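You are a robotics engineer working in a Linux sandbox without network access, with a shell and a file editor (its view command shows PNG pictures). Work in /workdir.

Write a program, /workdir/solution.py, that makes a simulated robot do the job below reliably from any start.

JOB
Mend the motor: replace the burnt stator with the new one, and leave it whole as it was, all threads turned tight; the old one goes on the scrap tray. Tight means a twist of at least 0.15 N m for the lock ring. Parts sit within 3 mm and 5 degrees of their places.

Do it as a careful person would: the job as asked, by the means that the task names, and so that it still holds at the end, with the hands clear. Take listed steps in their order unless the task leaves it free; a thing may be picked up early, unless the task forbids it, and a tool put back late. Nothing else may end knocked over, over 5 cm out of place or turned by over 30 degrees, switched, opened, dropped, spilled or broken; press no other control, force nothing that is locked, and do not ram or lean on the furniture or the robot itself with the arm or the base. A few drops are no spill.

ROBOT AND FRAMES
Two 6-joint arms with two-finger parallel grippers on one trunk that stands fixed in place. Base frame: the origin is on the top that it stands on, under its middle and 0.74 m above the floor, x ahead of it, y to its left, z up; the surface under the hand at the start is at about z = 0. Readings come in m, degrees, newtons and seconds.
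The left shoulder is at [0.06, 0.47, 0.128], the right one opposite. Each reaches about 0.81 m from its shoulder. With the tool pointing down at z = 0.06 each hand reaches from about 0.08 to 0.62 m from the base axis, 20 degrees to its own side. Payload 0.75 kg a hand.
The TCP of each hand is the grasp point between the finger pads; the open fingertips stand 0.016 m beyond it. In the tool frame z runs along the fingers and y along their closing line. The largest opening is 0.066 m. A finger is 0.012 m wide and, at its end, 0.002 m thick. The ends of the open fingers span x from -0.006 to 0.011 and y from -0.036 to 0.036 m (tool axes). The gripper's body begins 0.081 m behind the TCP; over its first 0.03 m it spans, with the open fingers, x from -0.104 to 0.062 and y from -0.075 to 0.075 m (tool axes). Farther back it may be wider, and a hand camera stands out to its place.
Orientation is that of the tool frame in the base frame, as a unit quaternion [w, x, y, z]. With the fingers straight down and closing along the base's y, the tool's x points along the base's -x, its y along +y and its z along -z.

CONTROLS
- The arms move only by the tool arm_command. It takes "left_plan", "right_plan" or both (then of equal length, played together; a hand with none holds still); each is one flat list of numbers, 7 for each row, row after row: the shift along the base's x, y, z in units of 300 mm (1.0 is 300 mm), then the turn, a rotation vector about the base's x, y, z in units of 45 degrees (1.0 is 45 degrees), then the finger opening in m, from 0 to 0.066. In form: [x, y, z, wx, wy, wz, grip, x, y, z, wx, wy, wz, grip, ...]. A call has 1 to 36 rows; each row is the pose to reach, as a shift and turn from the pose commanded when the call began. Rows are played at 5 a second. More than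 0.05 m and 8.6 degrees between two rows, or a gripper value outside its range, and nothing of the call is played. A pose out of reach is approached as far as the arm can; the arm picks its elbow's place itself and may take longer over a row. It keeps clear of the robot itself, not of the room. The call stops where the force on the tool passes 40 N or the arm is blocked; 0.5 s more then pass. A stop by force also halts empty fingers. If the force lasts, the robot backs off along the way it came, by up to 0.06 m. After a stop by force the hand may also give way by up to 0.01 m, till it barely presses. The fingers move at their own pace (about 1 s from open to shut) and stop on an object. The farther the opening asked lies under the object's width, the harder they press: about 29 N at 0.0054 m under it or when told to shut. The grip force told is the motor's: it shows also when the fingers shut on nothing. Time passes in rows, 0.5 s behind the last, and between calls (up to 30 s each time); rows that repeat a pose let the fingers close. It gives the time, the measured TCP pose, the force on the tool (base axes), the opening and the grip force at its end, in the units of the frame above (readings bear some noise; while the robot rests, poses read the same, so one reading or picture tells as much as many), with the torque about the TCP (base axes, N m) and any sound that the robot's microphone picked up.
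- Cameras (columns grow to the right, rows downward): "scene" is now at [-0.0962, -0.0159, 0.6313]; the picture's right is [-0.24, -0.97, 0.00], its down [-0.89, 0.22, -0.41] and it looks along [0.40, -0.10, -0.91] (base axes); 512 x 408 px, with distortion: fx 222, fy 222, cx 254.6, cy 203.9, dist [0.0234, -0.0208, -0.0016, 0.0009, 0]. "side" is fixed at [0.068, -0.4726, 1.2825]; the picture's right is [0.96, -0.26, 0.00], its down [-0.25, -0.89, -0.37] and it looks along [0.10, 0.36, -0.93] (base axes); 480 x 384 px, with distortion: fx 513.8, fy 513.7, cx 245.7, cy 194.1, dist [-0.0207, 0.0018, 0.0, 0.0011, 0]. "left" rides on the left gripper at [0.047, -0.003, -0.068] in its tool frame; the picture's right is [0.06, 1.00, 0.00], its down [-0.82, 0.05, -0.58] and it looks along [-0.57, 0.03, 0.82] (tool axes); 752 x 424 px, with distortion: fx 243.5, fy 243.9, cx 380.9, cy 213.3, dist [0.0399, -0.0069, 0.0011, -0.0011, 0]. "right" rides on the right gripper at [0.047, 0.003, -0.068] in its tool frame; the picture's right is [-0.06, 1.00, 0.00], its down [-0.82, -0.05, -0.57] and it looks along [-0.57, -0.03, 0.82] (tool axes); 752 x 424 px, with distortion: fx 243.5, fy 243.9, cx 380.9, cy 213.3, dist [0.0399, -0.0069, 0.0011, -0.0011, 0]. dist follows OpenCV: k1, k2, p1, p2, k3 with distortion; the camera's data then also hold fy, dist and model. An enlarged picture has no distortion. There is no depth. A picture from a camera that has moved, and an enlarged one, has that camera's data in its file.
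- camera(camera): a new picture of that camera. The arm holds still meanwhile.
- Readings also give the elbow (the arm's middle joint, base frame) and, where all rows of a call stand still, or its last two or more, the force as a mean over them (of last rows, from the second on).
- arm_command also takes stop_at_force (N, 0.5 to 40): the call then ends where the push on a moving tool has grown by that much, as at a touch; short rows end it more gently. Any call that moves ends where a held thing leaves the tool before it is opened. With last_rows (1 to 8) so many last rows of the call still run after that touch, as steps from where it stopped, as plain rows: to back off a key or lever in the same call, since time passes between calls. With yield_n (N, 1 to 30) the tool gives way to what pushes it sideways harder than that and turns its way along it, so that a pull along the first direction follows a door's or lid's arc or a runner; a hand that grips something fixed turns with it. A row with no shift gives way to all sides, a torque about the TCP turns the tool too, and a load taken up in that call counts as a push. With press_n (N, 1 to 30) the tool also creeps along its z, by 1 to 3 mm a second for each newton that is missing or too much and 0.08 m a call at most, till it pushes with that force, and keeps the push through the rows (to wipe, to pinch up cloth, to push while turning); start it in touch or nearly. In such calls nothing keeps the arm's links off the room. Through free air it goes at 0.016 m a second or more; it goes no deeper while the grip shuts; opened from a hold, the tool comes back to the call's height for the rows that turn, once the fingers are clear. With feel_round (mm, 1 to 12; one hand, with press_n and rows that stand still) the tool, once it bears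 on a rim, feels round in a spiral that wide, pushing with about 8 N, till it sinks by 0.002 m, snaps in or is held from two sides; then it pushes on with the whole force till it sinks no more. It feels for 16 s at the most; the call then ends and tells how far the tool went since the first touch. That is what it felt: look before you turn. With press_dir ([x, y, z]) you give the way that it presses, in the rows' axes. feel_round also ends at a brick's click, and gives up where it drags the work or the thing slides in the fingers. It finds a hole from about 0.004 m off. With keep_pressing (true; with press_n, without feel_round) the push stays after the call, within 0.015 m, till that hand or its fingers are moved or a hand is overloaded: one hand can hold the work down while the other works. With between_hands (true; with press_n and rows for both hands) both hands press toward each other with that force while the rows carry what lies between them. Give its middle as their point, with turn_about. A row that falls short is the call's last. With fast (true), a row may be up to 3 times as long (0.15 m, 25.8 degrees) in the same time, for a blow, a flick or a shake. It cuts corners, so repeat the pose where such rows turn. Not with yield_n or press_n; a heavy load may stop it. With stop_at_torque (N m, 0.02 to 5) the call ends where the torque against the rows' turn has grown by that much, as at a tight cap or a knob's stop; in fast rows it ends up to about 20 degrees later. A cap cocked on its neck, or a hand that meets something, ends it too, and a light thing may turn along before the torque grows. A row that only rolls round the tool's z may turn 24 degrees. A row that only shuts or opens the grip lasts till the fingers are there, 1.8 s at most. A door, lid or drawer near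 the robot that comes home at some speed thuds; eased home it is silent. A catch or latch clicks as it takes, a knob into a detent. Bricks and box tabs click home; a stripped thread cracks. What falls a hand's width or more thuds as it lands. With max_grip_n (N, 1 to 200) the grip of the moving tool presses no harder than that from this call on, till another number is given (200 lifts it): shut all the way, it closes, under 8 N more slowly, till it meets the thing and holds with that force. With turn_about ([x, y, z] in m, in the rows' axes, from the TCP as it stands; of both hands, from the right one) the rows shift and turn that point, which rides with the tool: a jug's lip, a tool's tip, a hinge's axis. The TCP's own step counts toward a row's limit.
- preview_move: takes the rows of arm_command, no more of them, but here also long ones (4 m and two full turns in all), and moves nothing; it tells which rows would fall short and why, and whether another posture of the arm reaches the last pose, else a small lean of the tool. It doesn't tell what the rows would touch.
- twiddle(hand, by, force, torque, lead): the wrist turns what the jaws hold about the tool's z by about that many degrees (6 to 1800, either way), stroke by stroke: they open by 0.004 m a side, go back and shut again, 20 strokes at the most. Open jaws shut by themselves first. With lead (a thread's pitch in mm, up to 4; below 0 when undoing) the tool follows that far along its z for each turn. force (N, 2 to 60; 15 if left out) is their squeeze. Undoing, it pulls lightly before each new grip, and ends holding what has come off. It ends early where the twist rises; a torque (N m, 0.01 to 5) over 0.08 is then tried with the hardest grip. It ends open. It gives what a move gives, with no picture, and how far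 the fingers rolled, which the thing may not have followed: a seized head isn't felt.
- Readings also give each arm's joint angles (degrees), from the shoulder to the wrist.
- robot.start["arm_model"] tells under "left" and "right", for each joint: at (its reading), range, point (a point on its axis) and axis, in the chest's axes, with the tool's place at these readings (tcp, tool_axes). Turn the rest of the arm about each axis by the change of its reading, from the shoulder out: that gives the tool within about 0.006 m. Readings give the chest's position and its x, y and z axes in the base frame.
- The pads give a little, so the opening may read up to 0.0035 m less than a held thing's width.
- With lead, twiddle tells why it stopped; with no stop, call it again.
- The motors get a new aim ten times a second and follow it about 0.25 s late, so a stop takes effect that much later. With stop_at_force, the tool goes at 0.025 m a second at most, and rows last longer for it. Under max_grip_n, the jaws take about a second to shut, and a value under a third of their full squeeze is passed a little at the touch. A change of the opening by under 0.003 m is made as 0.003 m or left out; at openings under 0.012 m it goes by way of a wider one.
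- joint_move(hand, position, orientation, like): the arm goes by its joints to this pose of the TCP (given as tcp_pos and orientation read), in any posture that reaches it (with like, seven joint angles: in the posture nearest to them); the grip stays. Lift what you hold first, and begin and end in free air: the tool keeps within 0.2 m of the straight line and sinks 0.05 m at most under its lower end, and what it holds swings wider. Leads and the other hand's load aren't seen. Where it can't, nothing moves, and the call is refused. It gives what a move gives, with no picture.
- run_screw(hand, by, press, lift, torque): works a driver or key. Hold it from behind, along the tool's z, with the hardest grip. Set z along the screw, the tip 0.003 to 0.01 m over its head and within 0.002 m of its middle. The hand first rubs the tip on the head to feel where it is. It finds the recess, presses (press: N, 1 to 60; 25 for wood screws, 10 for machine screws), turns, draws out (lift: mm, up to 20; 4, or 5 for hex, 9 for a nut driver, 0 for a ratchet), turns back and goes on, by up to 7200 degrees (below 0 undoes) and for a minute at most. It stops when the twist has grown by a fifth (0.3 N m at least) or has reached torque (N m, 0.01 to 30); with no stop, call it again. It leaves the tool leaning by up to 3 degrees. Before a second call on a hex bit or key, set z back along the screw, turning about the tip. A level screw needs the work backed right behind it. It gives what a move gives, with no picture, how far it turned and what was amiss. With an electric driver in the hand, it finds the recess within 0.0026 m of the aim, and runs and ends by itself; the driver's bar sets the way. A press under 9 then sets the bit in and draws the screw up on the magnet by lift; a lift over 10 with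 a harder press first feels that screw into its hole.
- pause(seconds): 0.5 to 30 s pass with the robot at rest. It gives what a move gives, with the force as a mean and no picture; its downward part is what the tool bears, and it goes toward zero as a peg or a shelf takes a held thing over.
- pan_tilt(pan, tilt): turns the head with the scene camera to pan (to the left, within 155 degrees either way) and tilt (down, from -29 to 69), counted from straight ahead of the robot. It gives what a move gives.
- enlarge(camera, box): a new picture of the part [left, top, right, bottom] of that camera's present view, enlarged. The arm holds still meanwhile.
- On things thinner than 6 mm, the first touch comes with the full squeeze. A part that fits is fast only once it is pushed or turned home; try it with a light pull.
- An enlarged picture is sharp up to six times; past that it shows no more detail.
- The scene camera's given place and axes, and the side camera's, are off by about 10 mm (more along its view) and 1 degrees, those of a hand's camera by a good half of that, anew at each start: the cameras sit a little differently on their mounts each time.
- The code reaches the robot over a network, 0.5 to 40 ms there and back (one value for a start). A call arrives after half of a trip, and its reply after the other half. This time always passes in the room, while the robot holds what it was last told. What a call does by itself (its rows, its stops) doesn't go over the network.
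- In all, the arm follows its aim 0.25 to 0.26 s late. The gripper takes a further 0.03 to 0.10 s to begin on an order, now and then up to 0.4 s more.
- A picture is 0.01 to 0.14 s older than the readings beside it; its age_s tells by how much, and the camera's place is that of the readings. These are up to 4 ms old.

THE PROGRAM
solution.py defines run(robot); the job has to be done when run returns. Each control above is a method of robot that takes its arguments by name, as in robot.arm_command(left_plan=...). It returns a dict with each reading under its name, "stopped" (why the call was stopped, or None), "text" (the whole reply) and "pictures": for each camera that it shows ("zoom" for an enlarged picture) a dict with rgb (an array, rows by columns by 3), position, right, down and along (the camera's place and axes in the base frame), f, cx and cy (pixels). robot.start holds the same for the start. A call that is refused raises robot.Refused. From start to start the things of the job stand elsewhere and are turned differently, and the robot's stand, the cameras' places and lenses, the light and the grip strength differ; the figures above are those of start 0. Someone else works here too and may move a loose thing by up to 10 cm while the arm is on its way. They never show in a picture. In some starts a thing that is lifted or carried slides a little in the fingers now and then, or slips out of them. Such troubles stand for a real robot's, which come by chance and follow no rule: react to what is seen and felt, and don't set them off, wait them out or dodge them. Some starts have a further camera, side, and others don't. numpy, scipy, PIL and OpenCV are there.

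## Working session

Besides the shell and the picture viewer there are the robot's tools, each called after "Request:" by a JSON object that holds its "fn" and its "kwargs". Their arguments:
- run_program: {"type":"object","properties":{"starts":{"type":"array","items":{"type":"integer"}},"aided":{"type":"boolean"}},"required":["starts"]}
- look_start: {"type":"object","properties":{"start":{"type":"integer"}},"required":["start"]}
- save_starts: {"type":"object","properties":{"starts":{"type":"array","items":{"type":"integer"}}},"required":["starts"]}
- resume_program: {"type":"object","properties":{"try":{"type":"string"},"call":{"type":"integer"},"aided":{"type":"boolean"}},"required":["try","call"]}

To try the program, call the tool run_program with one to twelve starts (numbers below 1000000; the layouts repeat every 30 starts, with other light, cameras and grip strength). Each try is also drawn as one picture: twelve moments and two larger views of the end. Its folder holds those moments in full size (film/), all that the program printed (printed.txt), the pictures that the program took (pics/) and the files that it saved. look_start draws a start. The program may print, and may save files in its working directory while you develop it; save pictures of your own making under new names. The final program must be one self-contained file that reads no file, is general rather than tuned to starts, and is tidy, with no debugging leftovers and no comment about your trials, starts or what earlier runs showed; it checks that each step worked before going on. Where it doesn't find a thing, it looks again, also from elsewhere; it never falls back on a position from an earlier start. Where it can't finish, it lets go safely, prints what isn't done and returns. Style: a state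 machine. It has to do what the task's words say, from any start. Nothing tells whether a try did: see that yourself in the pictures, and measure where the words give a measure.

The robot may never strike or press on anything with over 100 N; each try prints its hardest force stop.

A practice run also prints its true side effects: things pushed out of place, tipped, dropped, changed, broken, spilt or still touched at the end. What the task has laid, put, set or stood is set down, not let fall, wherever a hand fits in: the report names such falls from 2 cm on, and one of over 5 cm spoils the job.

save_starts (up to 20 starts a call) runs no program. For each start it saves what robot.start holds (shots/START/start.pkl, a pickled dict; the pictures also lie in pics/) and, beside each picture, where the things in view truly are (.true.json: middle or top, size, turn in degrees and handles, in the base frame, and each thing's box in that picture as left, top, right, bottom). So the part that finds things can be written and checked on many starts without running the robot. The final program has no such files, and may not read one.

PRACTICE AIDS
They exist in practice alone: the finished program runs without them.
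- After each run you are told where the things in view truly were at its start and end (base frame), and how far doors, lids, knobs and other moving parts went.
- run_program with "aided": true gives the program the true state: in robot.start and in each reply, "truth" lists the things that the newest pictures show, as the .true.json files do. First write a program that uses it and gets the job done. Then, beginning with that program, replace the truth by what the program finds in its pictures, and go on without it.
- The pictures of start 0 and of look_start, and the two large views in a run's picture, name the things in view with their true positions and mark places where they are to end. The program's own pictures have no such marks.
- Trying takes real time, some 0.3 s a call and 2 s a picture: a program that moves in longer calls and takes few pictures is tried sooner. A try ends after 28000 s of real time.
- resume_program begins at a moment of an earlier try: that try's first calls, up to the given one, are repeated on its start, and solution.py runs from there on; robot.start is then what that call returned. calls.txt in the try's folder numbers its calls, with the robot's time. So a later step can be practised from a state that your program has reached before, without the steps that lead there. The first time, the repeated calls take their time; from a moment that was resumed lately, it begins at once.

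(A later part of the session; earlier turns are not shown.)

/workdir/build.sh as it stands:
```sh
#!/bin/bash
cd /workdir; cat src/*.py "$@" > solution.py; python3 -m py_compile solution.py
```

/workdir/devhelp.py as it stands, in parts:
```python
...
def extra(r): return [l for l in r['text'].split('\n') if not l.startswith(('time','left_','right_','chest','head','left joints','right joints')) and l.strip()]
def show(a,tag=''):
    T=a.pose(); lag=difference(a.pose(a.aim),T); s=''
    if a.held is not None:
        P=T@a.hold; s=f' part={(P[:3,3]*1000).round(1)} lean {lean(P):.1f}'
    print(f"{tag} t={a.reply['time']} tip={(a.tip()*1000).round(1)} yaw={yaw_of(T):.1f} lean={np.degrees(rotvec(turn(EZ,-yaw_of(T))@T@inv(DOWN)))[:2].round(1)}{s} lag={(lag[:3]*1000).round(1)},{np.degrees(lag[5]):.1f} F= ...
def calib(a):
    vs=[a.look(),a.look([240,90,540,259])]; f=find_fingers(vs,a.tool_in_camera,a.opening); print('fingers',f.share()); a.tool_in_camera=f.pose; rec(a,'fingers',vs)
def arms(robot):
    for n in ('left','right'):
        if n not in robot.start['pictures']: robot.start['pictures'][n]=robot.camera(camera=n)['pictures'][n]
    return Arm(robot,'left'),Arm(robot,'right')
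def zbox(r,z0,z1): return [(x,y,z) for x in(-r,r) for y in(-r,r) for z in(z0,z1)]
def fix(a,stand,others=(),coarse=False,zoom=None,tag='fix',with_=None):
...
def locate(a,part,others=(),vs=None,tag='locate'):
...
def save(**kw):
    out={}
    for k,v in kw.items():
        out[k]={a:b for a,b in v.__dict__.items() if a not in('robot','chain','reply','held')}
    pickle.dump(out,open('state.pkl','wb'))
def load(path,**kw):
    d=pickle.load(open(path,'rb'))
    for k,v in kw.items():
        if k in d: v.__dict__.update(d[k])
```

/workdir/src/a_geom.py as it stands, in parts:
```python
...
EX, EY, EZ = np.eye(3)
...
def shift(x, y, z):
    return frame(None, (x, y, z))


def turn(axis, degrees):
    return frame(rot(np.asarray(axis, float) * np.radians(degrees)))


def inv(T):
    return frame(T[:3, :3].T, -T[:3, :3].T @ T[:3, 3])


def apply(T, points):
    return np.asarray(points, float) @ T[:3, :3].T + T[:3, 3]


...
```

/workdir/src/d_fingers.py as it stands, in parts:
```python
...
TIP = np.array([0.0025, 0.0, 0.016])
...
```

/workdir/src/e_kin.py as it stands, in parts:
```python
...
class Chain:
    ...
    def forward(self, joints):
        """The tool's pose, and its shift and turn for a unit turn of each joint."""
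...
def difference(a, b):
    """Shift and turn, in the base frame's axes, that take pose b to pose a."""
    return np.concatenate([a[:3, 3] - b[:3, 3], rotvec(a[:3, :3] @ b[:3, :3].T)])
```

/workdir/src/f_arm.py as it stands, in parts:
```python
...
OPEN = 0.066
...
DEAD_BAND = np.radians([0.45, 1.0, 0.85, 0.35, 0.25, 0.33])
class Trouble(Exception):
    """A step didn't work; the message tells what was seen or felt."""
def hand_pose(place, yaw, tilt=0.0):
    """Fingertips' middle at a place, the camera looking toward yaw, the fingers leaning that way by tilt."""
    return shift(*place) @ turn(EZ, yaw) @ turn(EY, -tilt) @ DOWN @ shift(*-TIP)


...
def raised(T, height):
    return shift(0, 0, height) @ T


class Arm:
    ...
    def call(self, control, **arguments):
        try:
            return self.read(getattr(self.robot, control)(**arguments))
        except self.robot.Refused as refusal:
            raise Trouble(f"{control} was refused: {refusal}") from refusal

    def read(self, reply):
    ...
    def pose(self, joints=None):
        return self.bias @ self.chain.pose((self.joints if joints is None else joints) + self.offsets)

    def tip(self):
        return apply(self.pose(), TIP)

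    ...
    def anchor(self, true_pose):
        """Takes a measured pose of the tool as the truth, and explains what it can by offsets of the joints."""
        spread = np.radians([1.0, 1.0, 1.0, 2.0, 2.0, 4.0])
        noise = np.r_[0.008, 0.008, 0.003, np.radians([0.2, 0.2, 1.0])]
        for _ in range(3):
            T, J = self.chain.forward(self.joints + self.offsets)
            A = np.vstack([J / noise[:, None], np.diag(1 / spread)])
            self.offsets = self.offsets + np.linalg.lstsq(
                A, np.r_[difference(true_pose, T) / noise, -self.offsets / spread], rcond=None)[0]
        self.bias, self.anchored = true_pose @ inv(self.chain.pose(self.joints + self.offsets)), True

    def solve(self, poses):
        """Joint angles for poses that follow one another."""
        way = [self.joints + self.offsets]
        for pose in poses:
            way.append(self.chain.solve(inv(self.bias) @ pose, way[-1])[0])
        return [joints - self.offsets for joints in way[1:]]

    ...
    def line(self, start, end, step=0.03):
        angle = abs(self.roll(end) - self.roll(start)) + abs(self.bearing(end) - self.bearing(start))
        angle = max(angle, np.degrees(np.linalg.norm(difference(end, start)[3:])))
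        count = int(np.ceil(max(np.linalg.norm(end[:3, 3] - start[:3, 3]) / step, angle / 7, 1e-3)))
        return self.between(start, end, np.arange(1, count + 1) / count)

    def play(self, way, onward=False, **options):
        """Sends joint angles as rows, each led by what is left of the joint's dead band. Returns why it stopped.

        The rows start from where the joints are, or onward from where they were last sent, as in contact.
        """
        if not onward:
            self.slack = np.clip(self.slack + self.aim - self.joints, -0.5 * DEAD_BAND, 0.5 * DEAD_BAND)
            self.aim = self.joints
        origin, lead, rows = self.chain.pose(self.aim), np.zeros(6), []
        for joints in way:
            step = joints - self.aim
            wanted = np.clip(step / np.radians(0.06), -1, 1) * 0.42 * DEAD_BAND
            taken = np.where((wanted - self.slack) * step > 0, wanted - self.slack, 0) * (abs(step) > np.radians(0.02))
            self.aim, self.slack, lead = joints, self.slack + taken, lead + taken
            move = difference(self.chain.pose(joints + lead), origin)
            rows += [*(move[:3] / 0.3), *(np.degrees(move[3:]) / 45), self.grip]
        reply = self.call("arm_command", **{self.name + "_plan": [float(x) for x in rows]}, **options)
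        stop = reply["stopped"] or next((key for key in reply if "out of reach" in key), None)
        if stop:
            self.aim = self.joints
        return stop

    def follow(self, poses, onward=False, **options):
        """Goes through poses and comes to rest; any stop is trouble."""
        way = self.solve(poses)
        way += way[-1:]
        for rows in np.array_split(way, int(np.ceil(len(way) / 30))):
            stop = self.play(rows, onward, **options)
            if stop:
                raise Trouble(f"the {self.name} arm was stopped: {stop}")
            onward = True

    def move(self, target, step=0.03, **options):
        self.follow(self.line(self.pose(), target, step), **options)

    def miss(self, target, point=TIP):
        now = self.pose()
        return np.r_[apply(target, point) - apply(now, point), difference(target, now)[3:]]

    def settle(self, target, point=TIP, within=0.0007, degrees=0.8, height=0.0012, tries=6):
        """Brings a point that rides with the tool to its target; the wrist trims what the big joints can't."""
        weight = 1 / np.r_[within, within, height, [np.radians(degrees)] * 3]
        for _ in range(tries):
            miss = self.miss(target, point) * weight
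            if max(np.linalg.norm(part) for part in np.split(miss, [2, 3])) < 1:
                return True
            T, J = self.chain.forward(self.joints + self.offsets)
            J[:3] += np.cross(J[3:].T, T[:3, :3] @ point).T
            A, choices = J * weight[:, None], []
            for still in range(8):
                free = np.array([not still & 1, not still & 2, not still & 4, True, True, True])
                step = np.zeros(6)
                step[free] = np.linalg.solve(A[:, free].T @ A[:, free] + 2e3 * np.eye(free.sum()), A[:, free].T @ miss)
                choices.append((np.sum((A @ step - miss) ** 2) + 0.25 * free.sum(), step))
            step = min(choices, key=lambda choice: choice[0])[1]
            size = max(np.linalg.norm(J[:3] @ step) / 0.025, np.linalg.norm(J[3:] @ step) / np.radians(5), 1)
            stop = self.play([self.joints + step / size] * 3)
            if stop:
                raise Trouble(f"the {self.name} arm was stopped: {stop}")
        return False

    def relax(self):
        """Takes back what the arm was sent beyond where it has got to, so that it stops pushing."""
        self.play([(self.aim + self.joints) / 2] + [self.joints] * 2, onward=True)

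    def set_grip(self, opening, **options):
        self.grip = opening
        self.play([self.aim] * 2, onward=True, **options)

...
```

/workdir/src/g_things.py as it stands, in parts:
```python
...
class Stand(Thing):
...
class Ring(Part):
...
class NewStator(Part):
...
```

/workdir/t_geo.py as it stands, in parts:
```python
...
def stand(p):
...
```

```bash
cd /workdir; cat runs/019_start19/printed.txt
```

```text
fix share 0.91 doubt 0.13 corr [-0.4  0.  -0.4] [ 0.03  0.01 -0.02]
   held share 0.82 doubt 0.23 [-1.4 -0.2  0.8] [ 0.7  0.1 -0.2] in tool [ 4.1  0.1 21.2]
fix share 0.89 doubt 0.12 corr [ 0.1 -0.  -0.2] [ 0.03  0.03 -0.  ]
   held share 0.81 doubt 0.23 [-0. -0. -0.] [ 0.1 -0.  -0. ] in tool [ 4.   0.  21.2]
settled [ 0.9 -0.1 17.8] sunk [ 0.7 -3.1 12.8] trim3 [0.4 0.5 9.7] sunk [ 0.8 -1.2  6.4] trim3 [ 0.3 -1.   4.4] lean 1.1
    [ 0.2 -1.   4.2]2 [ 0.4 -1.6  4.2]2 [ 0.5 -1.6  3. ]3 [ 0.5 -1.6  0.3]2 [ 0.5 -1.7 -2.3]2 [ 0.3 -1.8 -2.7]8 [ 0.3 -2.4 -3.4]8
fix share 0.88 doubt 0.12 corr [ 0.  -0.1  0.6] [ 0.02 -0.    0.06]
   held share 0.77 doubt 0.24 [ 0.7  0.  -0.3] [ 0.   4.7 -0.1] in tool [ 4.8  0.1 21. ]
settled [ 0.9  0.6 17.4] sunk [-1.   1.8  7.6] trim3 [-0.   0.1  5.1] sunk [-0.1  2.   2. ] trim2 [ 0.2 -0.1 -0.4] lean 1.4
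    [-0.5  0.1 -1.2]4 [-0.3 -0.2 -1.5]4 [-0.  -0.4 -2.9]4 [-0.1 -0.5 -5.4]3 [-0.1 -0.5 -7.4]3 [ 0.  -0.7 -9.6]2 [ -0.   -0.4 -11.6]3 [ -0.1  -0.3 -13.4]3 [  0.2  -0.6 -15.7]3 [  0.   -0.4 -17.5]4 [  0.2  -0.3 -19.8]4 [  0.   -0.6 -22.3]2 [  0.   -0.6 -24.7]3 [  0.   -0.6 -25.3]6 [  0.1  -1.3 -25.5]10
fix share 0.89 doubt 0.12 corr [-0.1  0.1  0.1] [ 0.01 -0.06 -0.05]
   held share 0.79 doubt 0.24 [ 0.1 -0.1  0. ] [ 0.1  0.3 -0. ] in tool [ 4.8  0.  21. ]
settled [ 0.1 -0.5 16.3] sunk [ 0.7 -3.2  9.2] trim3 [0.4 0.5 5. ] sunk [-0.1  1.4  0.4] trim3 [-0.1 -0.3 -0.9] lean 0.1
    [-0.7 -1.3 -1.9]4 [-0.2 -1.3 -2.2]6 [-0.5 -0.7 -6.4]2 [-0.5 -0.8 -7.5]3 [ -0.6  -0.8 -10.1]3 [ -0.6  -0.6 -12.8]2 [ -0.7  -0.7 -13.7]2 [ -0.5  -0.5 -16.5]2 [ -0.6  -0.6 -19. ]3 [ -0.6  -0.5 -20.2]2 [ -0.4  -0.6 -22.1]2 [ -0.5  -0.5 -24.2]2 [ -0.5  -1.1 -25.3]6 [ -0.4  -1.1 -25.4]10 [ -0.3  -1.1 -25.4]12
fix share 0.91 doubt 0.12 corr [ 0.2 -0.  -0.1] [-0.08 -0.02  0.02]
   held share 0.78 doubt 0.24 [-0.  -0.  -0.1] [ 0.2 -0.3 -0.1] in tool [ 4.8  0.  21. ]
settled [ 0.4 -0.8 16.5] sunk [ 0.4 -1.2  6.6] trim3 [1.5 0.1 3.1] sunk [ 1.5 -0.2  2.8] trim3 [-0.2  0.1 -0.6] lean 0.2
    [ 0.  -0.1 -3.1]1 [-0.1 -0.3 -4.3]3 [-0.1 -0.4 -6.3]2 [ 0.2 -0.4 -7.6]1 [-0.2 -0.2 -9.2]3 [ -0.3  -0.3 -11.9]2 [  0.   -0.2 -13.4]2 [ -0.   -0.3 -14.4]4 [ -0.2  -0.3 -17.6]2 [  0.   -0.3 -19.3]1 [ -0.2  -0.4 -21.5]3 [ -0.2  -0.4 -23.2]3 [ -0.   -0.3 -25.2]5 [  0.1  -0.7 -25.2]6 [  0.1  -1.1 -25.3]9
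fix share 0.90 doubt 0.12 corr [ 0.1 -0.1 -0. ] [ 0.01 -0.02  0.02]
   held share 0.78 doubt 0.24 [-0.1 -0.   0. ] [ 0.  -0.2 -0. ] in tool [ 4.8 -0.  21. ]
settled [ 0.1 -0.6 15.3] sunk [ 0.1 -1.   5.4] trim3 [-0.4  0.8  2.8] sunk [-0.5  0.2  1.6] trim3 [ 0.1 -0.7  0.6] lean 0.4
    [ 0.1 -0.6 -2.6]2 [ 0.  -0.4 -4.5]1 [ 0.2 -1.3 -6.2]2 [ 0.3 -1.5 -6.6]2 [ 0.3 -1.5 -9.1]3 [  0.1  -0.7 -11.7]2 [  0.1  -0.7 -13.2]2 [  0.1  -0.9 -14.9]2 [  0.   -1.2 -17.3]2 [  0.2  -0.9 -20.1]2 [  0.3  -1.  -21.4]4 [  0.3  -1.  -23.3]3 [  0.   -1.1 -25. ]2 [  0.1  -1.2 -25.2]5 [  0.1  -1.4 -25.2]8
fix share 0.89 doubt 0.11 corr [-0.2 -0.  -0. ] [0.07 0.09 0.02]
   held share 0.79 doubt 0.24 [ 0.1 -0.  -0.1] [ 0.1  0.  -0. ] in tool [ 4.8 -0.  20.9]
settled [ 0.2 -0.4 17.3] sunk [-1.2  0.4  8.7] trim3 [0.9 0.9 7.5] sunk [-0.6  2.5  2.5] trim2 [-0.2 -0.1  2.9] lean 0.8
    [-0.4  0.6 -1. ]2 [-0.1 -0.3 -1.7]2 [-0.1 -0.4 -1.9]1 [-0.  -0.3 -4.6]1 [ 0.  -0.2 -4.9]2 [ 0.1 -0.4 -7.3]2 [ 0.2 -0.4 -8.6]3 [  0.2  -0.1 -10.7]2 [  0.3  -0.3 -12.7]2 [  0.1  -0.3 -13.4]2 [  0.1  -0.5 -16.8]3 [  0.1  -0.6 -17.9]2 [  0.3  -0.5 -20.1]2 [ -0.2  -0.4 -22.3]2 [  0.1  -0.5 -25.2]3
fix share 0.89 doubt 0.12 corr [-0.2  0.1  0.1] [-0.01 -0.05 -0.03]
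   held share 0.78 doubt 0.23 [-0.   0.1 -0. ] [-0.3 -0.3  0.1] in tool [ 4.8  0.  20.8]
settled [ 0.6 -0.1 15.7] sunk [-0.1 -0.7 11.5] trim3 [0.2 0.3 8.4] sunk [-0.7  1.8  2.9] trim3 [ 0.2 -0.1  2.4] lean 0.7
    [-1.1  0.4 -0.8]2 [-0.7  0.  -1.3]2 [-0.7 -0.5 -4.1]2 [-0.7 -0.4 -5.4]2 [-0.3 -0.4 -6.6]2 [-0.4 -0.3 -8.8]1 [ -0.3  -0.4 -10.3]2 [ -0.4  -0.3 -13.1]2 [ -0.2  -0.7 -13.8]4 [ -0.5  -0.4 -15.5]2 [ -0.5  -0.4 -17.7]2 [ -0.4  -0.3 -19.3]3 [ -0.5  -0.3 -21.1]2 [ -0.6  -0.4 -21.8]2 [ -0.4  -0.4 -25.2]3
fix share 0.92 doubt 0.12 corr [ 0.2  0.1 -0.1] [-0.02 -0.01  0.02]
   held share 0.77 doubt 0.23 [-0.  -0.   0.1] [ 0.2 -0.  -0.1] in tool [ 4.8 -0.  21. ]
settled [-0.7 -0.5 15.8] sunk [ 0.  -3.2 14.2] trim3 [ 0.3  0.  10. ] sunk [-1.6  1.9  2.7] trim3 [-0.1 -0.2  2.4] lean 0.8
    [ 0.5  1.  -0.8]2 [ 0.4  0.9 -0.8]3 [ 0.5  0.6 -1. ]3 [ 0.3 -0.2 -2.3]2 [ 0.3 -0.3 -4.5]3 [ 0.2 -0.4 -6.4]2 [ 0.2 -0.2 -7.3]2 [ 0.2 -0.3 -9.4]3 [ -0.1  -0.3 -12.7]3 [ -0.1  -0.3 -15.1]3 [  0.   -0.3 -17.1]1 [  0.1  -0.4 -18. ]4 [ -0.1  -0.4 -20. ]3 [ -0.2  -0.3 -22.5]2 [ -0.2  -0.4 -24.4]2
fix share 0.90 doubt 0.12 corr [-0.1 -0.  -0. ] [-0.03  0.01  0.  ]
   held share 0.81 doubt 0.22 [-0.4 -0.1  0.1] [ 0.2 -1.6 -0.1] in tool [ 4.4 -0.1 21.1]
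```

```bash
cd /workdir; cat > e.py <<'EOF'


def run(robot):
    a,other=arms(robot); stand=Stand(); part=NewStator(); load('/workdir/runs/018_start19/state.pkl',left=a,stand=stand,spare=part); a.read(robot.start); a.aim=a.joints; a.held=part
    a.move(raised(a.pose(),.02)); T0=a.pose()
    def p(tag): print(f'{tag:10s}',np.degrees(a.joints-q0).round(2),(1000*(a.tip()-t0)).round(1),a.force)
    for trial in range(3):
        a.move(raised(T0,.012)); a.move(T0); q0=a.joints; t0=a.tip()
        a.move(raised(a.pose(),-.01),.003); print('aim       ',np.degrees(a.aim-q0).round(2)); p('sunk')
        if trial==0:
            for k in range(4): a.call('pause',seconds=1.5); p('pause')
        for k in range(4): a.play([a.aim]*(3 if trial<2 else 15),onward=True); p('still')
        for d in (.3,.3,-.3,-.3,.3):
            a.play([a.joints+np.radians([0,0,0,0,d,0])]*3); p(f'pitch {d}')
    for trial in range(4):
        a.move(raised(T0,.012)); a.move(T0); q0=a.joints; t0=a.tip(); print()
        def raw(dq,rows):
            o=a.chain.pose(a.joints); R=[]
            for r in rows:
                m=difference(a.chain.pose(a.joints+dq+r*DEAD_BAND),o); R+=[*(m[:3]/.3),*(np.degrees(m[3:])/45),0.0]
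            a.call('arm_command',left_plan=[float(x) for x in R])
        seq=[[.7,.7,-.6,-.6,.5,.5,-.4,-.4,.3,.3,-.2,-.2,0,0],[1,-.9,.8,-.7,.6,-.5,.4,-.3,.2,-.1,0,0]][trial%2]
        raw(0,seq); p('dither'); 
        for dz,dy in ((0,0),(0,0),(-.002,0),(-.002,0),(0,.002),(.002,0),(0,-.002)):
            dq=a.solve([shift(0,dy,dz)@a.pose()])[0]-a.joints; q0=a.joints; t0=a.tip(); raw(dq,seq); p(f'{dy*1000},{dz*1000}')
        a.aim=a.joints; a.slack[:]=0
EOF
./build.sh devhelp.py e.py
```

```text
(no output)
```

Request:
{"fn": "resume_program", "kwargs": {"try": "018_start19", "call": 366, "aided": true}}

```text
start 19: the program ran to its end; ended at 495 s after 83 calls; force stops 0; side effects: km stator is still touched; picture: runs/020_start19/film.png
truly, at the start (base frame, m): thrust stand middle [0.227, -0.067, 0.043], turned -73.0 degrees; new stator middle [0.285, 0.229, 0.012], turned -95.0 degrees; lock ring middle [0.227, -0.067, 0.08], turned -73.0 degrees; propeller rotor middle [0.227, -0.067, 0.087], turned -73.0 degrees; wire guard middle [0.227, -0.067, 0.085], turned -73.0 degrees; burnt stator middle [0.227, -0.067, 0.069], turned -73.0 degrees; scrap tray top [0.293, -0.324, 0.004], turned -94.0 degrees; motor leaflet middle [0.503, -0.083, 0.133], turned -96.0 degrees; spares tray middle [0.285, 0.229, 0.007], turned -95.0 degrees; scrap tray middle [0.293, -0.324, 0.014], turned -94.0 degrees
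truly, at the end (base frame, m): thrust stand middle [0.227, -0.067, 0.043], turned -74.0 degrees; new stator middle [0.231, -0.063, 0.12], turned -138.0 degrees; lock ring middle [0.279, -0.052, 0.017], turned -30.0 degrees; propeller rotor middle [0.199, -0.227, 0.027], turned -74.0 degrees; wire guard middle [0.47, -0.455, 0.073], turned -135.0 degrees; burnt stator middle [0.292, -0.325, 0.012], turned -73.0 degrees; scrap tray top [0.292, -0.324, 0.004], turned -94.0 degrees; scrap tray middle [0.292, -0.324, 0.014], turned -94.0 degrees; motor leaflet middle [0.524, -0.093, 0.133], turned -90.0 degrees; spares tray middle [0.285, 0.229, 0.007], turned -95.0 degrees
2  3.3 -1.4]
0,0        [-0.03 -0.04 -0.04 -0.1  -0.06 -0.1 ] [ 0.7 -0.2  0.7] [ 0.8 -3.  -0.6]
0,-2.0     [-0.01 -0.   -0.12 -0.02 -0.33 -0.02] [ 0.7 -1.6  1.2] [-0.1 -2.8  0.6]
0,-2.0     [-0.12  0.07  0.1   0.22 -0.49 -0.18] [ 0.9 -1.1 -0.7] [ 1.1 -2.6  0.5]
2.0,0      [ 0.21 -0.08  1.77 -0.01 -0.53  0.2 ] [-3.7  4.9 -9.7] [-2.4  3.2 -3.7]
0,2.0      [ 0.   -0.01 -0.79  0.    0.62 -0.  ] [ 0.3 -1.2  4.3] [ 2.2 -2.6  0.2]
-2.0,0     [-0.04  0.07 -0.87 -0.09  0.74  0.2 ] [ 1.  -0.8  4. ] [-2.   5.4 -2.6]

dither     [-0.38 -0.99  1.41  0.11 -0.22 -0.41] [1.6 5.7 1.1] [ 0.1 -0.8 -1.5]
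0,0        [ 0.03  0.01  0.03 -0.09 -0.25  0.09] [ 0.3 -0.7 -0.1] [-1.3  2.7 -1.4]
0,0        [-0.02 -0.03 -0.43 -0.    0.63 -0.08] [0.  0.5 2.4] [ 0.4  0.9 -1.8]
0,-2.0     [ 0.2  -0.02  0.64 -0.   -0.77  0.37] [-1.8 -0.7 -3. ] [-0.3 -0.7 -1.3]
0,-2.0     [-0.07 -0.03 -0.06 -0.07 -0.23 -0.09] [ 1.2 -0.7  0.9] [-0.3  2.3 -1.3]
2.0,0      [-0.09 -0.22  1.51  0.18 -0.79 -0.2 ] [-0.8  3.4 -6.5] [-2.1  3.5 -2.8]
0,2.0      [ 0.04 -0.07 -0.53 -0.1   0.67  0.02] [-0.2  0.1  3.3] [ 0.  -2.  -1.5]
-2.0,0     [-0.    0.49 -1.26 -0.01  0.43  0.09] [ 1.3 -3.5  2.6] [-0.3 -0.6 -1.5]

dither     [ 0.34  0.72  0.91 -0.08 -0.5   0.21] [ -3.6   1.2 -12.2] [ 2.1 -2.9 -0.6]
0,0        [-0.02 -0.   -0.51  0.15  0.2  -0.04] [ 0.1 -1.5  3. ] [-1.1  1.8 -1.8]
0,0        [ 0.    0.    0.21 -0.15 -0.17  0.04] [ 0.4  0.4 -1.2] [ 1.3 -4.2  0. ]
0,-2.0     [-0.01 -0.04  0.64  0.09 -0.54 -0.1 ] [-0.4  0.7 -3. ] [ 0.7 -3.4  0.3]
0,-2.0     [-0.    0.03 -0.14  0.09  0.04 -0.12] [-0.1 -0.5  0.5] [-0.5  1.5  0. ]
2.0,0      [-0.08  0.01  0.41  0.1  -0.2  -0.19] [ 0.1  1.1 -2.4] [ 2.4 -7.5  1.1]
0,2.0      [-0.   -0.26  0.79 -0.2  -0.12 -0.01] [-0.2  3.  -2.3] [ 1.3 -2.2 -2.3]
-2.0,0     [ 0.14  0.06 -1.82  0.1   0.81  0.11] [-0.1 -5.2  9.9] [ 0.2 -3.4  1.3]

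dither     [-0.25 -0.79  1.01  0.31 -0.62 -0.29] [0.8 2.2 2.2] [ 0.9 -5.3 -0.5]
0,0        [-0.1  -0.02 -0.02 -0.31 -0.3  -0.01] [ 2.3 -0.5  0.6] [ 2.4 -7.2  0.3]
0,0        [ 0.03 -0.02  0.02  0.19  0.42  0.01] [-1.5  1.2 -0.4] [ 0.8 -1.4 -1.6]
0,-2.0     [-0.02 -0.03  0.5   0.11 -0.43  0.02] [-0.3  0.4 -2.3] [ 0.6 -0.3 -1.6]
0,-2.0     [ 0.03 -0.04  0.41 -0.2  -0.37  0.01] [ 0.2  0.5 -1.8] [-0.6 -0.6 -1.4]
2.0,0      [-0.02 -0.21  0.67 -0.01 -0.52 -0.01] [-0.1  1.  -1.6] [ 0.5 -1.7 -1.5]
0,2.0      [-0.   -0.06 -0.69 -0.    1.01  0.01] [-0.2  0.6  3.8] [-0.9  0.5 -1.5]
-2.0,0     [ 0.02 -0.02 -0.49  0.01 -0.31 -0.01] [ 0.9 -3.1  3.6] [ 1.  -3.   0.3]
```

```bash
cd /workdir; cat runs/020_start19/printed.txt
```

```text
aim        [ 0.    0.28  1.45  0.03 -1.73 -0.07]
sunk       [ 0.01  0.43  1.18  0.01 -1.82  0.  ] [ 0.4 -1.4 -9.7] [ 0.4 -1.6  3.1]
pause      [ 0.01  0.42  1.27  0.01 -1.82 -0.  ] [  0.3  -1.  -10.2] [ 1.  -0.6  2.1]
pause      [ 0.02  0.48  1.28 -0.02 -1.8  -0.  ] [  0.3  -0.9 -10.8] [ 0.2 -0.3  1.9]
pause      [ 0.01  0.49  1.35 -0.01 -1.83 -0.  ] [  0.2  -0.7 -11.3] [-0.8 -0.7  1.4]
pause      [ 0.02  0.52  1.4  -0.01 -1.9  -0.  ] [  0.2  -0.7 -11.8] [-0.6  0.9  1.4]
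still      [ 0.01  0.54  1.41 -0.01 -1.88  0.01] [  0.2  -0.6 -12.1] [-0.2 -0.1  1.2]
still      [ 0.01  0.58  1.39 -0.01 -1.88  0.01] [  0.2  -0.6 -12.4] [0.  1.3 0.2]
still      [ 0.01  0.52  1.47 -0.01 -1.87  0.01] [  0.2  -0.3 -12.3] [-0.5  0.7  1.2]
still      [ 0.01  0.54  1.48 -0.01 -1.88  0.01] [  0.2  -0.3 -12.5] [0.1 0.3 0.6]
pitch 0.3  [ 0.02  0.6   1.57 -0.2  -1.21  0.01] [ -0.3   2.6 -14.4] [-1.5  3.7 -0.5]
pitch 0.3  [ 0.02  0.6   1.59 -0.2  -1.21  0.01] [ -0.4   2.6 -14.6] [0.3 1.  0.2]
pitch -0.3 [ 0.01  0.62  1.59 -0.09 -1.21  0.  ] [ -0.6   2.6 -14.7] [-1.9  5.8 -0.6]
pitch -0.3 [-0.    0.77  1.35 -0.01 -1.53  0.01] [ -0.    0.5 -14.4] [0.4 2.3 0.3]
pitch 0.3  [ 0.04  0.78  1.36 -0.09 -1.22  0.  ] [ -0.6   1.6 -14.9] [ 1.5 -1.   0.3]
aim        [ 0.    0.28  1.45  0.03 -1.73 -0.06]
sunk       [ 0.   -0.09  1.28  0.01 -1.52  0.31] [ 0.  -0.1 -5.5] [ 0.6 -2.8  1.7]
still      [ 0.   -0.08  1.29  0.02 -1.5   0.31] [-0.1 -0.  -5.7] [ 0.5 -2.8  1.8]
still      [ 0.01 -0.07  1.31  0.02 -1.5   0.31] [-0.1  0.1 -5.9] [-0.1 -1.3  0.9]
still      [-0.   -0.09  1.4   0.02 -1.51  0.31] [-0.2  0.4 -6.3] [ 0.5 -2.8  1.3]
still      [ 0.01 -0.08  1.41  0.02 -1.49  0.31] [-0.3  0.5 -6.5] [ 0.5 -1.7  0.6]
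pitch 0.3  [ 0.01 -0.02  1.57  0.03 -1.33  0.31] [-0.7  1.7 -8.2] [-0.7  1.  -0.6]
pitch 0.3  [ 0.01 -0.02  1.58  0.01 -1.1   0.29] [-1.   2.5 -8.5] [ 0.2 -0.1 -0.3]
pitch -0.3 [ 0.    0.08  1.5   0.13 -0.89  0.32] [-1.4  2.9 -9.2] [-3.8  9.6 -2.6]
pitch -0.3 [-0.03  0.09  1.49  0.18 -1.6   0.29] [-0.4  0.5 -8.4] [-0.2 -1.7  1.2]
pitch 0.3  [-0.02  0.08  1.59  0.18 -1.3   0.3 ] [-1.   1.9 -9.4] [-0.5  1.1 -0.4]
aim        [ 0.    0.32  1.39  0.03 -1.71 -0.06]
sunk       [-0.02  0.03  1.3   0.08 -1.76 -0.01] [ 0.3 -0.7 -6.6] [-0.8  0.5  0.4]
still      [-0.05  0.08  1.4   0.08 -1.79 -0.01] [ 0.4 -0.3 -7.7] [-0.5  0.8  0.9]
still      [-0.03  0.16  1.41  0.08 -1.77 -0.01] [ 0.2 -0.2 -8.4] [-1.2  1.5  1.1]
still      [-0.02  0.17  1.49  0.01 -1.8  -0.09] [ 0.2  0.1 -9.1] [-1.4  1.   0.7]
still      [-0.02  0.21  1.51  0.01 -1.8  -0.09] [ 0.2  0.2 -9.6] [0.6 1.6 0.8]
pitch 0.3  [-0.04  0.24  1.49  0.   -1.78 -0.09] [ 0.4  0.3 -9.8] [ 0.6 -1.6  0.9]
pitch 0.3  [-0.05  0.25  1.52 -0.13 -1.16 -0.09] [  0.2   2.7 -10.7] [-0.5 -0.2  1.3]
pitch -0.3 [-0.04  0.26  1.51 -0.   -1.38 -0.08] [ -0.1   1.8 -10.5] [0.5 0.2 0.1]
pitch -0.3 [-0.07  0.25  1.53  0.02 -1.37 -0.08] [  0.1   1.9 -10.6] [-1.6  5.1 -0.9]
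pitch 0.3  [-0.07  0.26  1.53  0.01 -1.35 -0.08] [  0.    2.  -10.7] [ 0.  -0.2  0.3]

dither     [ 0.53  0.28  0.62 -0.41 -0.58  0.5 ] [-3.8 -0.6 -6. ] [ 1.9 -5.5  1.4]
0,0        [-0.14  0.    0.25  0.12  0.36 -0.19] [ 0.2  2.6 -2. ] [-1.2  3.3 -1.4]
0,0        [-0.03 -0.04 -0.04 -0.1  -0.06 -0.1 ] [ 0.7 -0.2  0.7] [ 0.8 -3.  -0.6]
0,-2.0     [-0.01 -0.   -0.12 -0.02 -0.33 -0.02] [ 0.7 -1.6  1.2] [-0.1 -2.8  0.6]
0,-2.0     [-0.12  0.07  0.1   0.22 -0.49 -0.18] [ 0.9 -1.1 -0.7] [ 1.1 -2.6  0.5]
2.0,0      [ 0.21 -0.08  1.77 -0.01 -0.53  0.2 ] [-3.7  4.9 -9.7] [-2.4  3.2 -3.7]
0,2.0      [ 0.   -0.01 -0.79  0.    0.62 -0.  ] [ 0.3 -1.2  4.3] [ 2.2 -2.6  0.2]
-2.0,0     [-0.04  0.07 -0.87 -0.09  0.74  0.2 ] [ 1.  -0.8  4. ] [-2.   5.4 -2.6]

dither     [-0.38 -0.99  1.41  0.11 -0.22 -0.41] [1.6 5.7 1.1] [ 0.1 -0.8 -1.5]
0,0        [ 0.03  0.01  0.03 -0.09 -0.25  0.09] [ 0.3 -0.7 -0.1] [-1.3  2.7 -1.4]
0,0        [-0.02 -0.03 -0.43 -0.    0.63 -0.08] [0.  0.5 2.4] [ 0.4  0.9 -1.8]
0,-2.0     [ 0.2  -0.02  0.64 -0.   -0.77  0.37] [-1.8 -0.7 -3. ] [-0.3 -0.7 -1.3]
0,-2.0     [-0.07 -0.03 -0.06 -0.07 -0.23 -0.09] [ 1.2 -0.7  0.9] [-0.3  2.3 -1.3]
2.0,0      [-0.09 -0.22  1.51  0.18 -0.79 -0.2 ] [-0.8  3.4 -6.5] [-2.1  3.5 -2.8]
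0,2.0      [ 0.04 -0.07 -0.53 -0.1   0.67  0.02] [-0.2  0.1  3.3] [ 0.  -2.  -1.5]
-2.0,0     [-0.    0.49 -1.26 -0.01  0.43  0.09] [ 1.3 -3.5  2.6] [-0.3 -0.6 -1.5]

dither     [ 0.34  0.72  0.91 -0.08 -0.5   0.21] [ -3.6   1.2 -12.2] [ 2.1 -2.9 -0.6]
0,0        [-0.02 -0.   -0.51  0.15  0.2  -0.04] [ 0.1 -1.5  3. ] [-1.1  1.8 -1.8]
0,0        [ 0.    0.    0.21 -0.15 -0.17  0.04] [ 0.4  0.4 -1.2] [ 1.3 -4.2  0. ]
0,-2.0     [-0.01 -0.04  0.64  0.09 -0.54 -0.1 ] [-0.4  0.7 -3. ] [ 0.7 -3.4  0.3]
0,-2.0     [-0.    0.03 -0.14  0.09  0.04 -0.12] [-0.1 -0.5  0.5] [-0.5  1.5  0. ]
2.0,0      [-0.08  0.01  0.41  0.1  -0.2  -0.19] [ 0.1  1.1 -2.4] [ 2.4 -7.5  1.1]
0,2.0      [-0.   -0.26  0.79 -0.2  -0.12 -0.01] [-0.2  3.  -2.3] [ 1.3 -2.2 -2.3]
-2.0,0     [ 0.14  0.06 -1.82  0.1   0.81  0.11] [-0.1 -5.2  9.9] [ 0.2 -3.4  1.3]

dither     [-0.25 -0.79  1.01  0.31 -0.62 -0.29] [0.8 2.2 2.2] [ 0.9 -5.3 -0.5]
0,0        [-0.1  -0.02 -0.02 -0.31 -0.3  -0.01] [ 2.3 -0.5  0.6] [ 2.4 -7.2  0.3]
0,0        [ 0.03 -0.02  0.02  0.19  0.42  0.01] [-1.5  1.2 -0.4] [ 0.8 -1.4 -1.6]
0,-2.0     [-0.02 -0.03  0.5   0.11 -0.43  0.02] [-0.3  0.4 -2.3] [ 0.6 -0.3 -1.6]
0,-2.0     [ 0.03 -0.04  0.41 -0.2  -0.37  0.01] [ 0.2  0.5 -1.8] [-0.6 -0.6 -1.4]
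2.0,0      [-0.02 -0.21  0.67 -0.01 -0.52 -0.01] [-0.1  1.  -1.6] [ 0.5 -1.7 -1.5]
0,2.0      [-0.   -0.06 -0.69 -0.    1.01  0.01] [-0.2  0.6  3.8] [-0.9  0.5 -1.5]
-2.0,0     [ 0.02 -0.02 -0.49  0.01 -0.31 -0.01] [ 0.9 -3.1  3.6] [ 1.  -3.   0.3]
```

```bash
cd /workdir; python3 - <<'EOF'
s=open('/workdir/src/f_arm.py').read()
s=s.replace('''            T, J = self.chain.forward(self.joints + self.offsets)
            J[:3] += np.cross(J[3:].T, T[:3, :3] @ point).T
            A, choices = J * weight[:, None], []
''','''            J = self.jacobian(point)
            A, choices = J * weight[:, None], []
''')
s=s.replace('''            stop = self.play([self.joints + step / size] * 3)
            if stop:
                raise Trouble(f"the {self.name} arm was stopped: {stop}")
        return False
''','''            self.play([self.joints + step / size] * 3)
        return False

    def steer(self, target, point, drop):
        """One short step: the arm sinks by drop while the wrist brings a point over its target."""
        step = self.solve([raised(self.pose(), -drop)])[0] - self.joints
        weight = 1 / np.r_[0.0003, 0.0003, np.radians(1)]
        A = self.jacobian(point)[[0, 1, 5], 3:] * weight[:, None]
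        step[3:] += 0.7 * np.linalg.solve(A.T @ A + 2e3 * np.eye(3), A.T @ (self.miss(target, point)[[0, 1, 5]] * weight))
        self.play([self.joints + step] * 2)
''')
s=s.replace('''    def settle(''','''    def jacobian(self, point):
        T, J = self.chain.forward(self.joints + self.offsets)
        J[:3] += np.cross(J[3:].T, T[:3, :3] @ point).T
        return J

    def settle(''')
s=s.replace('''        stop = reply["stopped"] or next((key for key in reply if "out of reach" in key), None)
        if stop:
            self.aim = self.joints
        return stop
''','''        stop = reply["stopped"] or next((key for key in reply if "out of reach" in key), None)
        if stop:
            self.aim = self.joints
            if not (expect and expect in stop):
                raise Trouble(f"the {self.name} arm was stopped: {stop}")
        return stop
''')
s=s.replace("def play(self, way, onward=False, **options):","def play(self, way, onward=False, expect=None, **options):")
s=s.replace('''            stop = self.play(rows, onward, **options)
            if stop:
                raise Trouble(f"the {self.name} arm was stopped: {stop}")
            onward = True
''','''            if self.play(rows, onward, **options):
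                return True
            onward = True
        return False
''')
open('/workdir/src/f_arm.py','w').write(s)
EOF
cat >> devhelp.py <<'EOF'
def insert(a,stand,seat,others=(),force=12,capture=.004,verbose=True):
    part=a.held; S=stand.pose; entry=part.entry
    def at(z): return raised(seat,z-part.seat)@inv(a.hold)
    def err(): return ((a.pose()@a.hold)[:3,3]-S[:3,3]-entry*EZ)
    zb=zbox(.025,.05,.12) if part.name!='wire guard' else None
    a.move(at(entry+.012),.01); fix(a,stand,others,zoom=zb); a.settle(at(entry+.008),a.hold[:3,3],.001,height=.003,tries=3); fix(a,stand,others,zoom=zb); s=''
    for k in range(30):
        e=err(); off=np.hypot(*e[:2]); s+=f' {(e*1000).round(1)}{a.force[2]:.0f}'
        if e[2]<-capture: break
        a.steer(at(entry),a.hold[:3,3],.002 if a.force[2]<6 and off<.0008+.3*max(e[2],0) else 0)
    print(s); T=a.pose()
    if e[2]>=-capture: return False
    for k in range(1,30):
        a.play(a.solve([raised(T,-.002*k)]),onward=k>1); print(f'  {(err()*1000).round(1)} F{a.force}',*extra(a.reply))
        if a.force[2]>force: break
    return True
def pick(a,part,yaw,tilt,others=(),hover=.05,point=TIP):
    def grasp(): 
        T=hand_pose(part.pose[:3,3]+part.grip[0]*EZ,yaw() if callable(yaw) else yaw,tilt); return T@shift(*(TIP-point))
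    a.move(raised(grasp(),hover)); locate(a,part,others); a.move(raised(grasp(),.025)); locate(a,part,others); a.move(grasp(),.01); print(a.settle(grasp()),a.miss(grasp())[:3]*1000)
    a.set_grip(0); a.held,a.hold=part,inv(a.pose())@part.pose; show(a,'grip')
def drop(a,opening):
    a.relax(); show(a,'relaxed'); a.held.pose=a.pose()@a.hold; a.set_grip(opening); a.held=None; show(a,'open')
EOF
cat > e.py <<'EOF'


def run(robot):
    a,r=arms(robot); stand=Stand(); part=NewStator(); load('/workdir/runs/018_start19/state.pkl',left=a,stand=stand,spare=part); a.read(robot.start); a.aim=a.joints; a.held=part
    S=stand.pose; c=S[:3,3]
    a.hold=inv(a.pose())@shift(*apply(a.pose()@a.hold,(0,0,0)))@turn(EZ,-73)
    fix(a,stand,zoom=zbox(.025,.05,.12))
    assert insert(a,stand,raised(S,part.seat),force=8)
    drop(a,.045); a.move(raised(a.pose(),.05),.01); a.set_grip(OPEN); vs=fix(a,stand,[part],zoom=zbox(.025,.05,.09)); part.pose=raised(S,part.seat); locate(a,part,vs=vs)
    a.move(hand_pose((.29,.365,.2),-25))
    l=a; a=r; a.read(l.reply); a.aim=a.joints
    a.move(hand_pose(c+.13*EZ,62)); calib(a); fix(a,stand,[part],coarse=True); fix(a,stand,[part])
    ring=Ring(); ring.pose=shift(.279,-.052,.012); P=np.array([.002,0,.016])
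    a.move(hand_pose(ring.pose[:3,3]+.11*EZ,107)); pick(a,ring,107,0,point=P)
    a.move(raised(a.pose(),.1),.01); a.hold=a.hold@turn(EZ,107+73)
    seat=raised(S,ring.seat)@turn(EZ,150+73+73)
    a.move(raised(seat,.03)@inv(a.hold)); show(a,'over')
    save(left=l,right=a,stand=stand,spare=part,ring=ring)
    print(insert(a,stand,seat,[part],force=7)); show(a,'on'); fix(a,stand,[part],zoom=zbox(.025,.05,.1)); show(a,'on')
    save(left=l,right=a,stand=stand,spare=part,ring=ring)
EOF
./build.sh devhelp.py e.py
```

```text
(no output)
```

Request:
{"fn": "resume_program", "kwargs": {"try": "018_start19", "call": 366, "aided": true}}

```text
start 19: the program crashed; ended at 356 s after 38 calls; force stops 1, the hardest at 49 N; side effects: none; picture: runs/021_start19/film.png
truly, at the start (base frame, m): thrust stand middle [0.227, -0.067, 0.043], turned -73.0 degrees; new stator middle [0.285, 0.229, 0.012], turned -95.0 degrees; lock ring middle [0.227, -0.067, 0.08], turned -73.0 degrees; propeller rotor middle [0.227, -0.067, 0.087], turned -73.0 degrees; wire guard middle [0.227, -0.067, 0.085], turned -73.0 degrees; burnt stator middle [0.227, -0.067, 0.069], turned -73.0 degrees; scrap tray top [0.293, -0.324, 0.004], turned -94.0 degrees; motor leaflet middle [0.503, -0.083, 0.133], turned -96.0 degrees; spares tray middle [0.285, 0.229, 0.007], turned -95.0 degrees; scrap tray middle [0.293, -0.324, 0.014], turned -94.0 degrees
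truly, at the end (base frame, m): thrust stand middle [0.227, -0.067, 0.043], turned -74.0 degrees; new stator middle [0.226, -0.067, 0.069], turned -138.0 degrees; lock ring middle [0.279, -0.052, 0.017], turned -30.0 degrees; propeller rotor middle [0.199, -0.227, 0.027], turned -74.0 degrees; wire guard middle [0.47, -0.455, 0.073], turned -135.0 degrees; burnt stator middle [0.292, -0.325, 0.012], turned -73.0 degrees; scrap tray top [0.292, -0.324, 0.004], turned -94.0 degrees; motor leaflet middle [0.524, -0.093, 0.133], turned -90.0 degrees; spares tray middle [0.285, 0.229, 0.007], turned -95.0 degrees; scrap tray middle [0.292, -0.324, 0.014], turned -94.0 degrees
4  0.9 -0.7]2 [-0.2  0.4 -1.5]1 [  0.1   0.  -13.5]-0
  [  0.1   0.2 -23.1] F[0.2 0.1 2.4]
  [ -0.1   0.  -24.7] F[-0.6 -1.3  2.6]
  [ -0.1  -0.1 -24.9] F[-0.2 -1.5  6.4]
  [ -0.1  -0.2 -25. ] F[ 0.5 -2.7  9.5]
relaxed t=338.4 tip=[226.9 -67.3  67.7] yaw=-72.2 lean=[ -0.9 -15.9] part=[226.8 -67.2  62.2] lean 2.2 lag=[0.1 0.1 0.1],0.0 F=[-4.8 10.7  5.3] T=[-0.08 -0.12 -0.04] w=0.0296 gf=33.4 
open t=339.6 tip=[227.7 -66.4  61.1] yaw=-72.2 lean=[ -0.7 -15.2] lag=[-0.7 -0.6  6.7],0.0 F=[-2.8  6.6 -0.5] T=[-0.04  0.02 -0.06] w=0.0445 gf=0.0 
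fix share 0.91 doubt 0.10 corr [ 0.  -0.2 -0.1] [0.13 0.07 0.01]
locate new stator share 0.78 doubt 0.18 at [226.8 -66.5  62.8] moved [-0.2  0.5  0.6] lean 0.3 yaw -73.0 turn None
fingers 1.0
fix share 0.92 doubt 0.21 corr [ 3.  -6.8 -0.2] [-1.24  1.56  3.63]
fix share 0.92 doubt 0.21 corr [0.  0.1 0. ] [ 0.01 -0.01  0.  ]
locate lock ring share 0.82 doubt 0.22 at [277.9 -50.1  13.5] moved [-1.1  1.9  1.5] lean 0.2 yaw 0.0 turn None
locate lock ring share 0.83 doubt 0.21 at [278.2 -50.2  13.4] moved [ 0.3 -0.1 -0.2] lean 0.2 yaw 0.0 turn None
Traceback (most recent call last):
  File "solution.py", line 997, in run
    a.move(hand_pose(ring.pose[:3,3]+.11*EZ,107)); pick(a,ring,107,0,point=P)
                                                   ~~~~^^^^^^^^^^^^^^^^^^^^^^
  File "solution.py", line 980, in pick
    a.move(raised(grasp(),hover)); locate(a,part,others); a.move(raised(grasp(),.025)); locate(a,part,others); a.move(grasp(),.01); print(a.settle(grasp()),a.miss(grasp())[:3]*1000)
                                                                                                               ~~~~~~^^^^^^^^^^^^^
  File "solution.py", line 618, in move
    self.follow(self.line(self.pose(), target, step), **options)
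    ~~~~~~~~~~~^^^^^^^^^^^^^^^^^^^^^^^^^^^^^^^^^^^^^^^^^^^^^^^^^
  File "solution.py", line 612, in follow
    if self.play(rows, onward, **options):
       ~~~~~~~~~^^^^^^^^^^^^^^^^^^^^^^^^^
  File "solution.py", line 604, in play
    raise Trouble(f"the {self.name} arm was stopped: {stop}")
<run_path>.Trouble: the right arm was stopped: stopped in row 3 (right hand): the force on the tool passed its limit at 49 N (the readings are from after the stop); the commanded pose is now the measured one
```

```bash
cd /workdir; cat runs/021_start19/printed.txt; tail -3 runs/021_start19/calls.txt
```

```text
fix share 0.90 doubt 0.13 corr [-0.3  0.1 -0.3] [ 0.03  0.   -0.02]
   held share 0.82 doubt 0.23 [-1.4 -0.2  0.8] [ 0.8 -0.  -0.2] in tool [ 4.   0.1 21.3]
fix share 0.91 doubt 0.12 corr [-0.1 -0.2  0.3] [-0.05 -0.02  0.  ]
   held share 0.83 doubt 0.23 [ 0.1  0.  -0. ] [-0.   0.1  0. ] in tool [ 4.1  0.1 21.2]
fix share 0.92 doubt 0.12 corr [0.1 0.2 0. ] [ 0.02 -0.02  0.01]
   held share 0.83 doubt 0.23 [-0. -0.  0.] [ 0.2  0.1 -0.1] in tool [ 4.1  0.  21.2]
 [-0.5  0.8  8.4]0 [-0.4  0.9 -0.7]2 [-0.2  0.4 -1.5]1 [  0.1   0.  -13.5]-0
  [  0.1   0.2 -23.1] F[0.2 0.1 2.4]
  [ -0.1   0.  -24.7] F[-0.6 -1.3  2.6]
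  [ -0.1  -0.1 -24.9] F[-0.2 -1.5  6.4]
  [ -0.1  -0.2 -25. ] F[ 0.5 -2.7  9.5]
relaxed t=338.4 tip=[226.9 -67.3  67.7] yaw=-72.2 lean=[ -0.9 -15.9] part=[226.8 -67.2  62.2] lean 2.2 lag=[0.1 0.1 0.1],0.0 F=[-4.8 10.7  5.3] T=[-0.08 -0.12 -0.04] w=0.0296 gf=33.4 
open t=339.6 tip=[227.7 -66.4  61.1] yaw=-72.2 lean=[ -0.7 -15.2] lag=[-0.7 -0.6  6.7],0.0 F=[-2.8  6.6 -0.5] T=[-0.04  0.02 -0.06] w=0.0445 gf=0.0 
fix share 0.91 doubt 0.10 corr [ 0.  -0.2 -0.1] [0.13 0.07 0.01]
locate new stator share 0.78 doubt 0.18 at [226.8 -66.5  62.8] moved [-0.2  0.5  0.6] lean 0.3 yaw -73.0 turn None
fingers 1.0
fix share 0.92 doubt 0.21 corr [ 3.  -6.8 -0.2] [-1.24  1.56  3.63]
fix share 0.92 doubt 0.21 corr [0.  0.1 0. ] [ 0.01 -0.01  0.  ]
locate lock ring share 0.82 doubt 0.22 at [277.9 -50.1  13.5] moved [-1.1  1.9  1.5] lean 0.2 yaw 0.0 turn None
locate lock ring share 0.83 doubt 0.21 at [278.2 -50.2  13.4] moved [ 0.3 -0.1 -0.2] lean 0.2 yaw 0.0 turn None
Traceback (most recent call last):
  File "solution.py", line 997, in run
    a.move(hand_pose(ring.pose[:3,3]+.11*EZ,107)); pick(a,ring,107,0,point=P)
                                                   ~~~~^^^^^^^^^^^^^^^^^^^^^^
  File "solution.py", line 980, in pick
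    a.move(raised(grasp(),hover)); locate(a,part,others); a.move(raised(grasp(),.025)); locate(a,part,others); a.move(grasp(),.01); print(a.settle(grasp()),a.miss(grasp())[:3]*1000)
                                                                                                               ~~~~~~^^^^^^^^^^^^^
  File "solution.py", line 618, in move
    self.follow(self.line(self.pose(), target, step), **options)
    ~~~~~~~~~~~^^^^^^^^^^^^^^^^^^^^^^^^^^^^^^^^^^^^^^^^^^^^^^^^^
  File "solution.py", line 612, in follow
    if self.play(rows, onward, **options):
       ~~~~~~~~~^^^^^^^^^^^^^^^^^^^^^^^^^
  File "solution.py", line 604, in play
    raise Trouble(f"the {self.name} arm was stopped: {stop}")
<run_path>.Trouble: the right arm was stopped: stopped in row 3 (right hand): the force on the tool passed its limit at 49 N (the readings are from after the stop); the commanded pose is now the measured one
402 354.4 s camera
403 354.5 s enlarge
404 355.7 s arm_command
```

```bash
cd /workdir; cat > e.py <<'EOF'


def run(robot):
    l,r=arms(robot); rng=np.random.default_rng(1); D=[]
    cmd={a.name:a.chain.pose(a.joints) for a in (l,r)}
    def send(a,T,n=2,tag=''):
        C=cmd[a.name]; poses=a.line(C,T)+[T]*(n-1); R=[]
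        for P in poses:
            m=difference(P,C); R+=[*(m[:3]/.3),*(np.degrees(m[3:])/45),OPEN]
        rep=a.call('arm_command',**{a.name+'_plan':[float(x) for x in R]}); cmd[a.name]=T
        D.append(dict(h=a.name,tag=tag,cmd=a.chain.solve(T,a.joints)[0],q=a.joints,F=a.force,T=a.torque,J=a.chain.forward(a.joints)[1],stop=rep['stopped'],n=n,mean={k:v for k,v in rep.items() if 'mean' in k}))
    for a,s in ((l,1),(r,-1)):
        for i,(p,yaw,tilt) in enumerate((((.3,.3,.22),-10,0),((.23,.15,.21),-100,0),((.23,-.04,.2),-70,20),((.38,.47,.05),60,0))):
            if i==3: send(a,hand_pose((.3,.35*s,.22),0),tag='via'); send(a,hand_pose((.38,.47*s,.22),0),tag='via')
            if i==0 and s==1: pass
            if i==2 and s==1: send(r,hand_pose((.3,-.4,.25),0),tag='via')
            T=hand_pose((p[0],p[1]*s,p[2]),yaw*s,tilt); send(a,T,tag='via'); q0=a.chain.solve(T,a.joints)[0]; x=np.zeros(6); d=np.ones(6)
            for k in range(36):
                d=np.where(rng.random(6)<.25,-d,d); x=x+d*rng.uniform(0,.45,6)*DEAD_BAND*(rng.random(6)<.8); d=np.where(abs(x)>1.5*DEAD_BAND,-np.sign(x),d)
                send(a,a.chain.pose(q0+x),n=3,tag=i)
        send(a,hand_pose((.38,.47*s,.22),0),tag='via')
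    print(a.reply['text'])
    pickle.dump(D,open('servo.pkl','wb'))
EOF
./build.sh devhelp.py e.py
```

```text
(no output)
```

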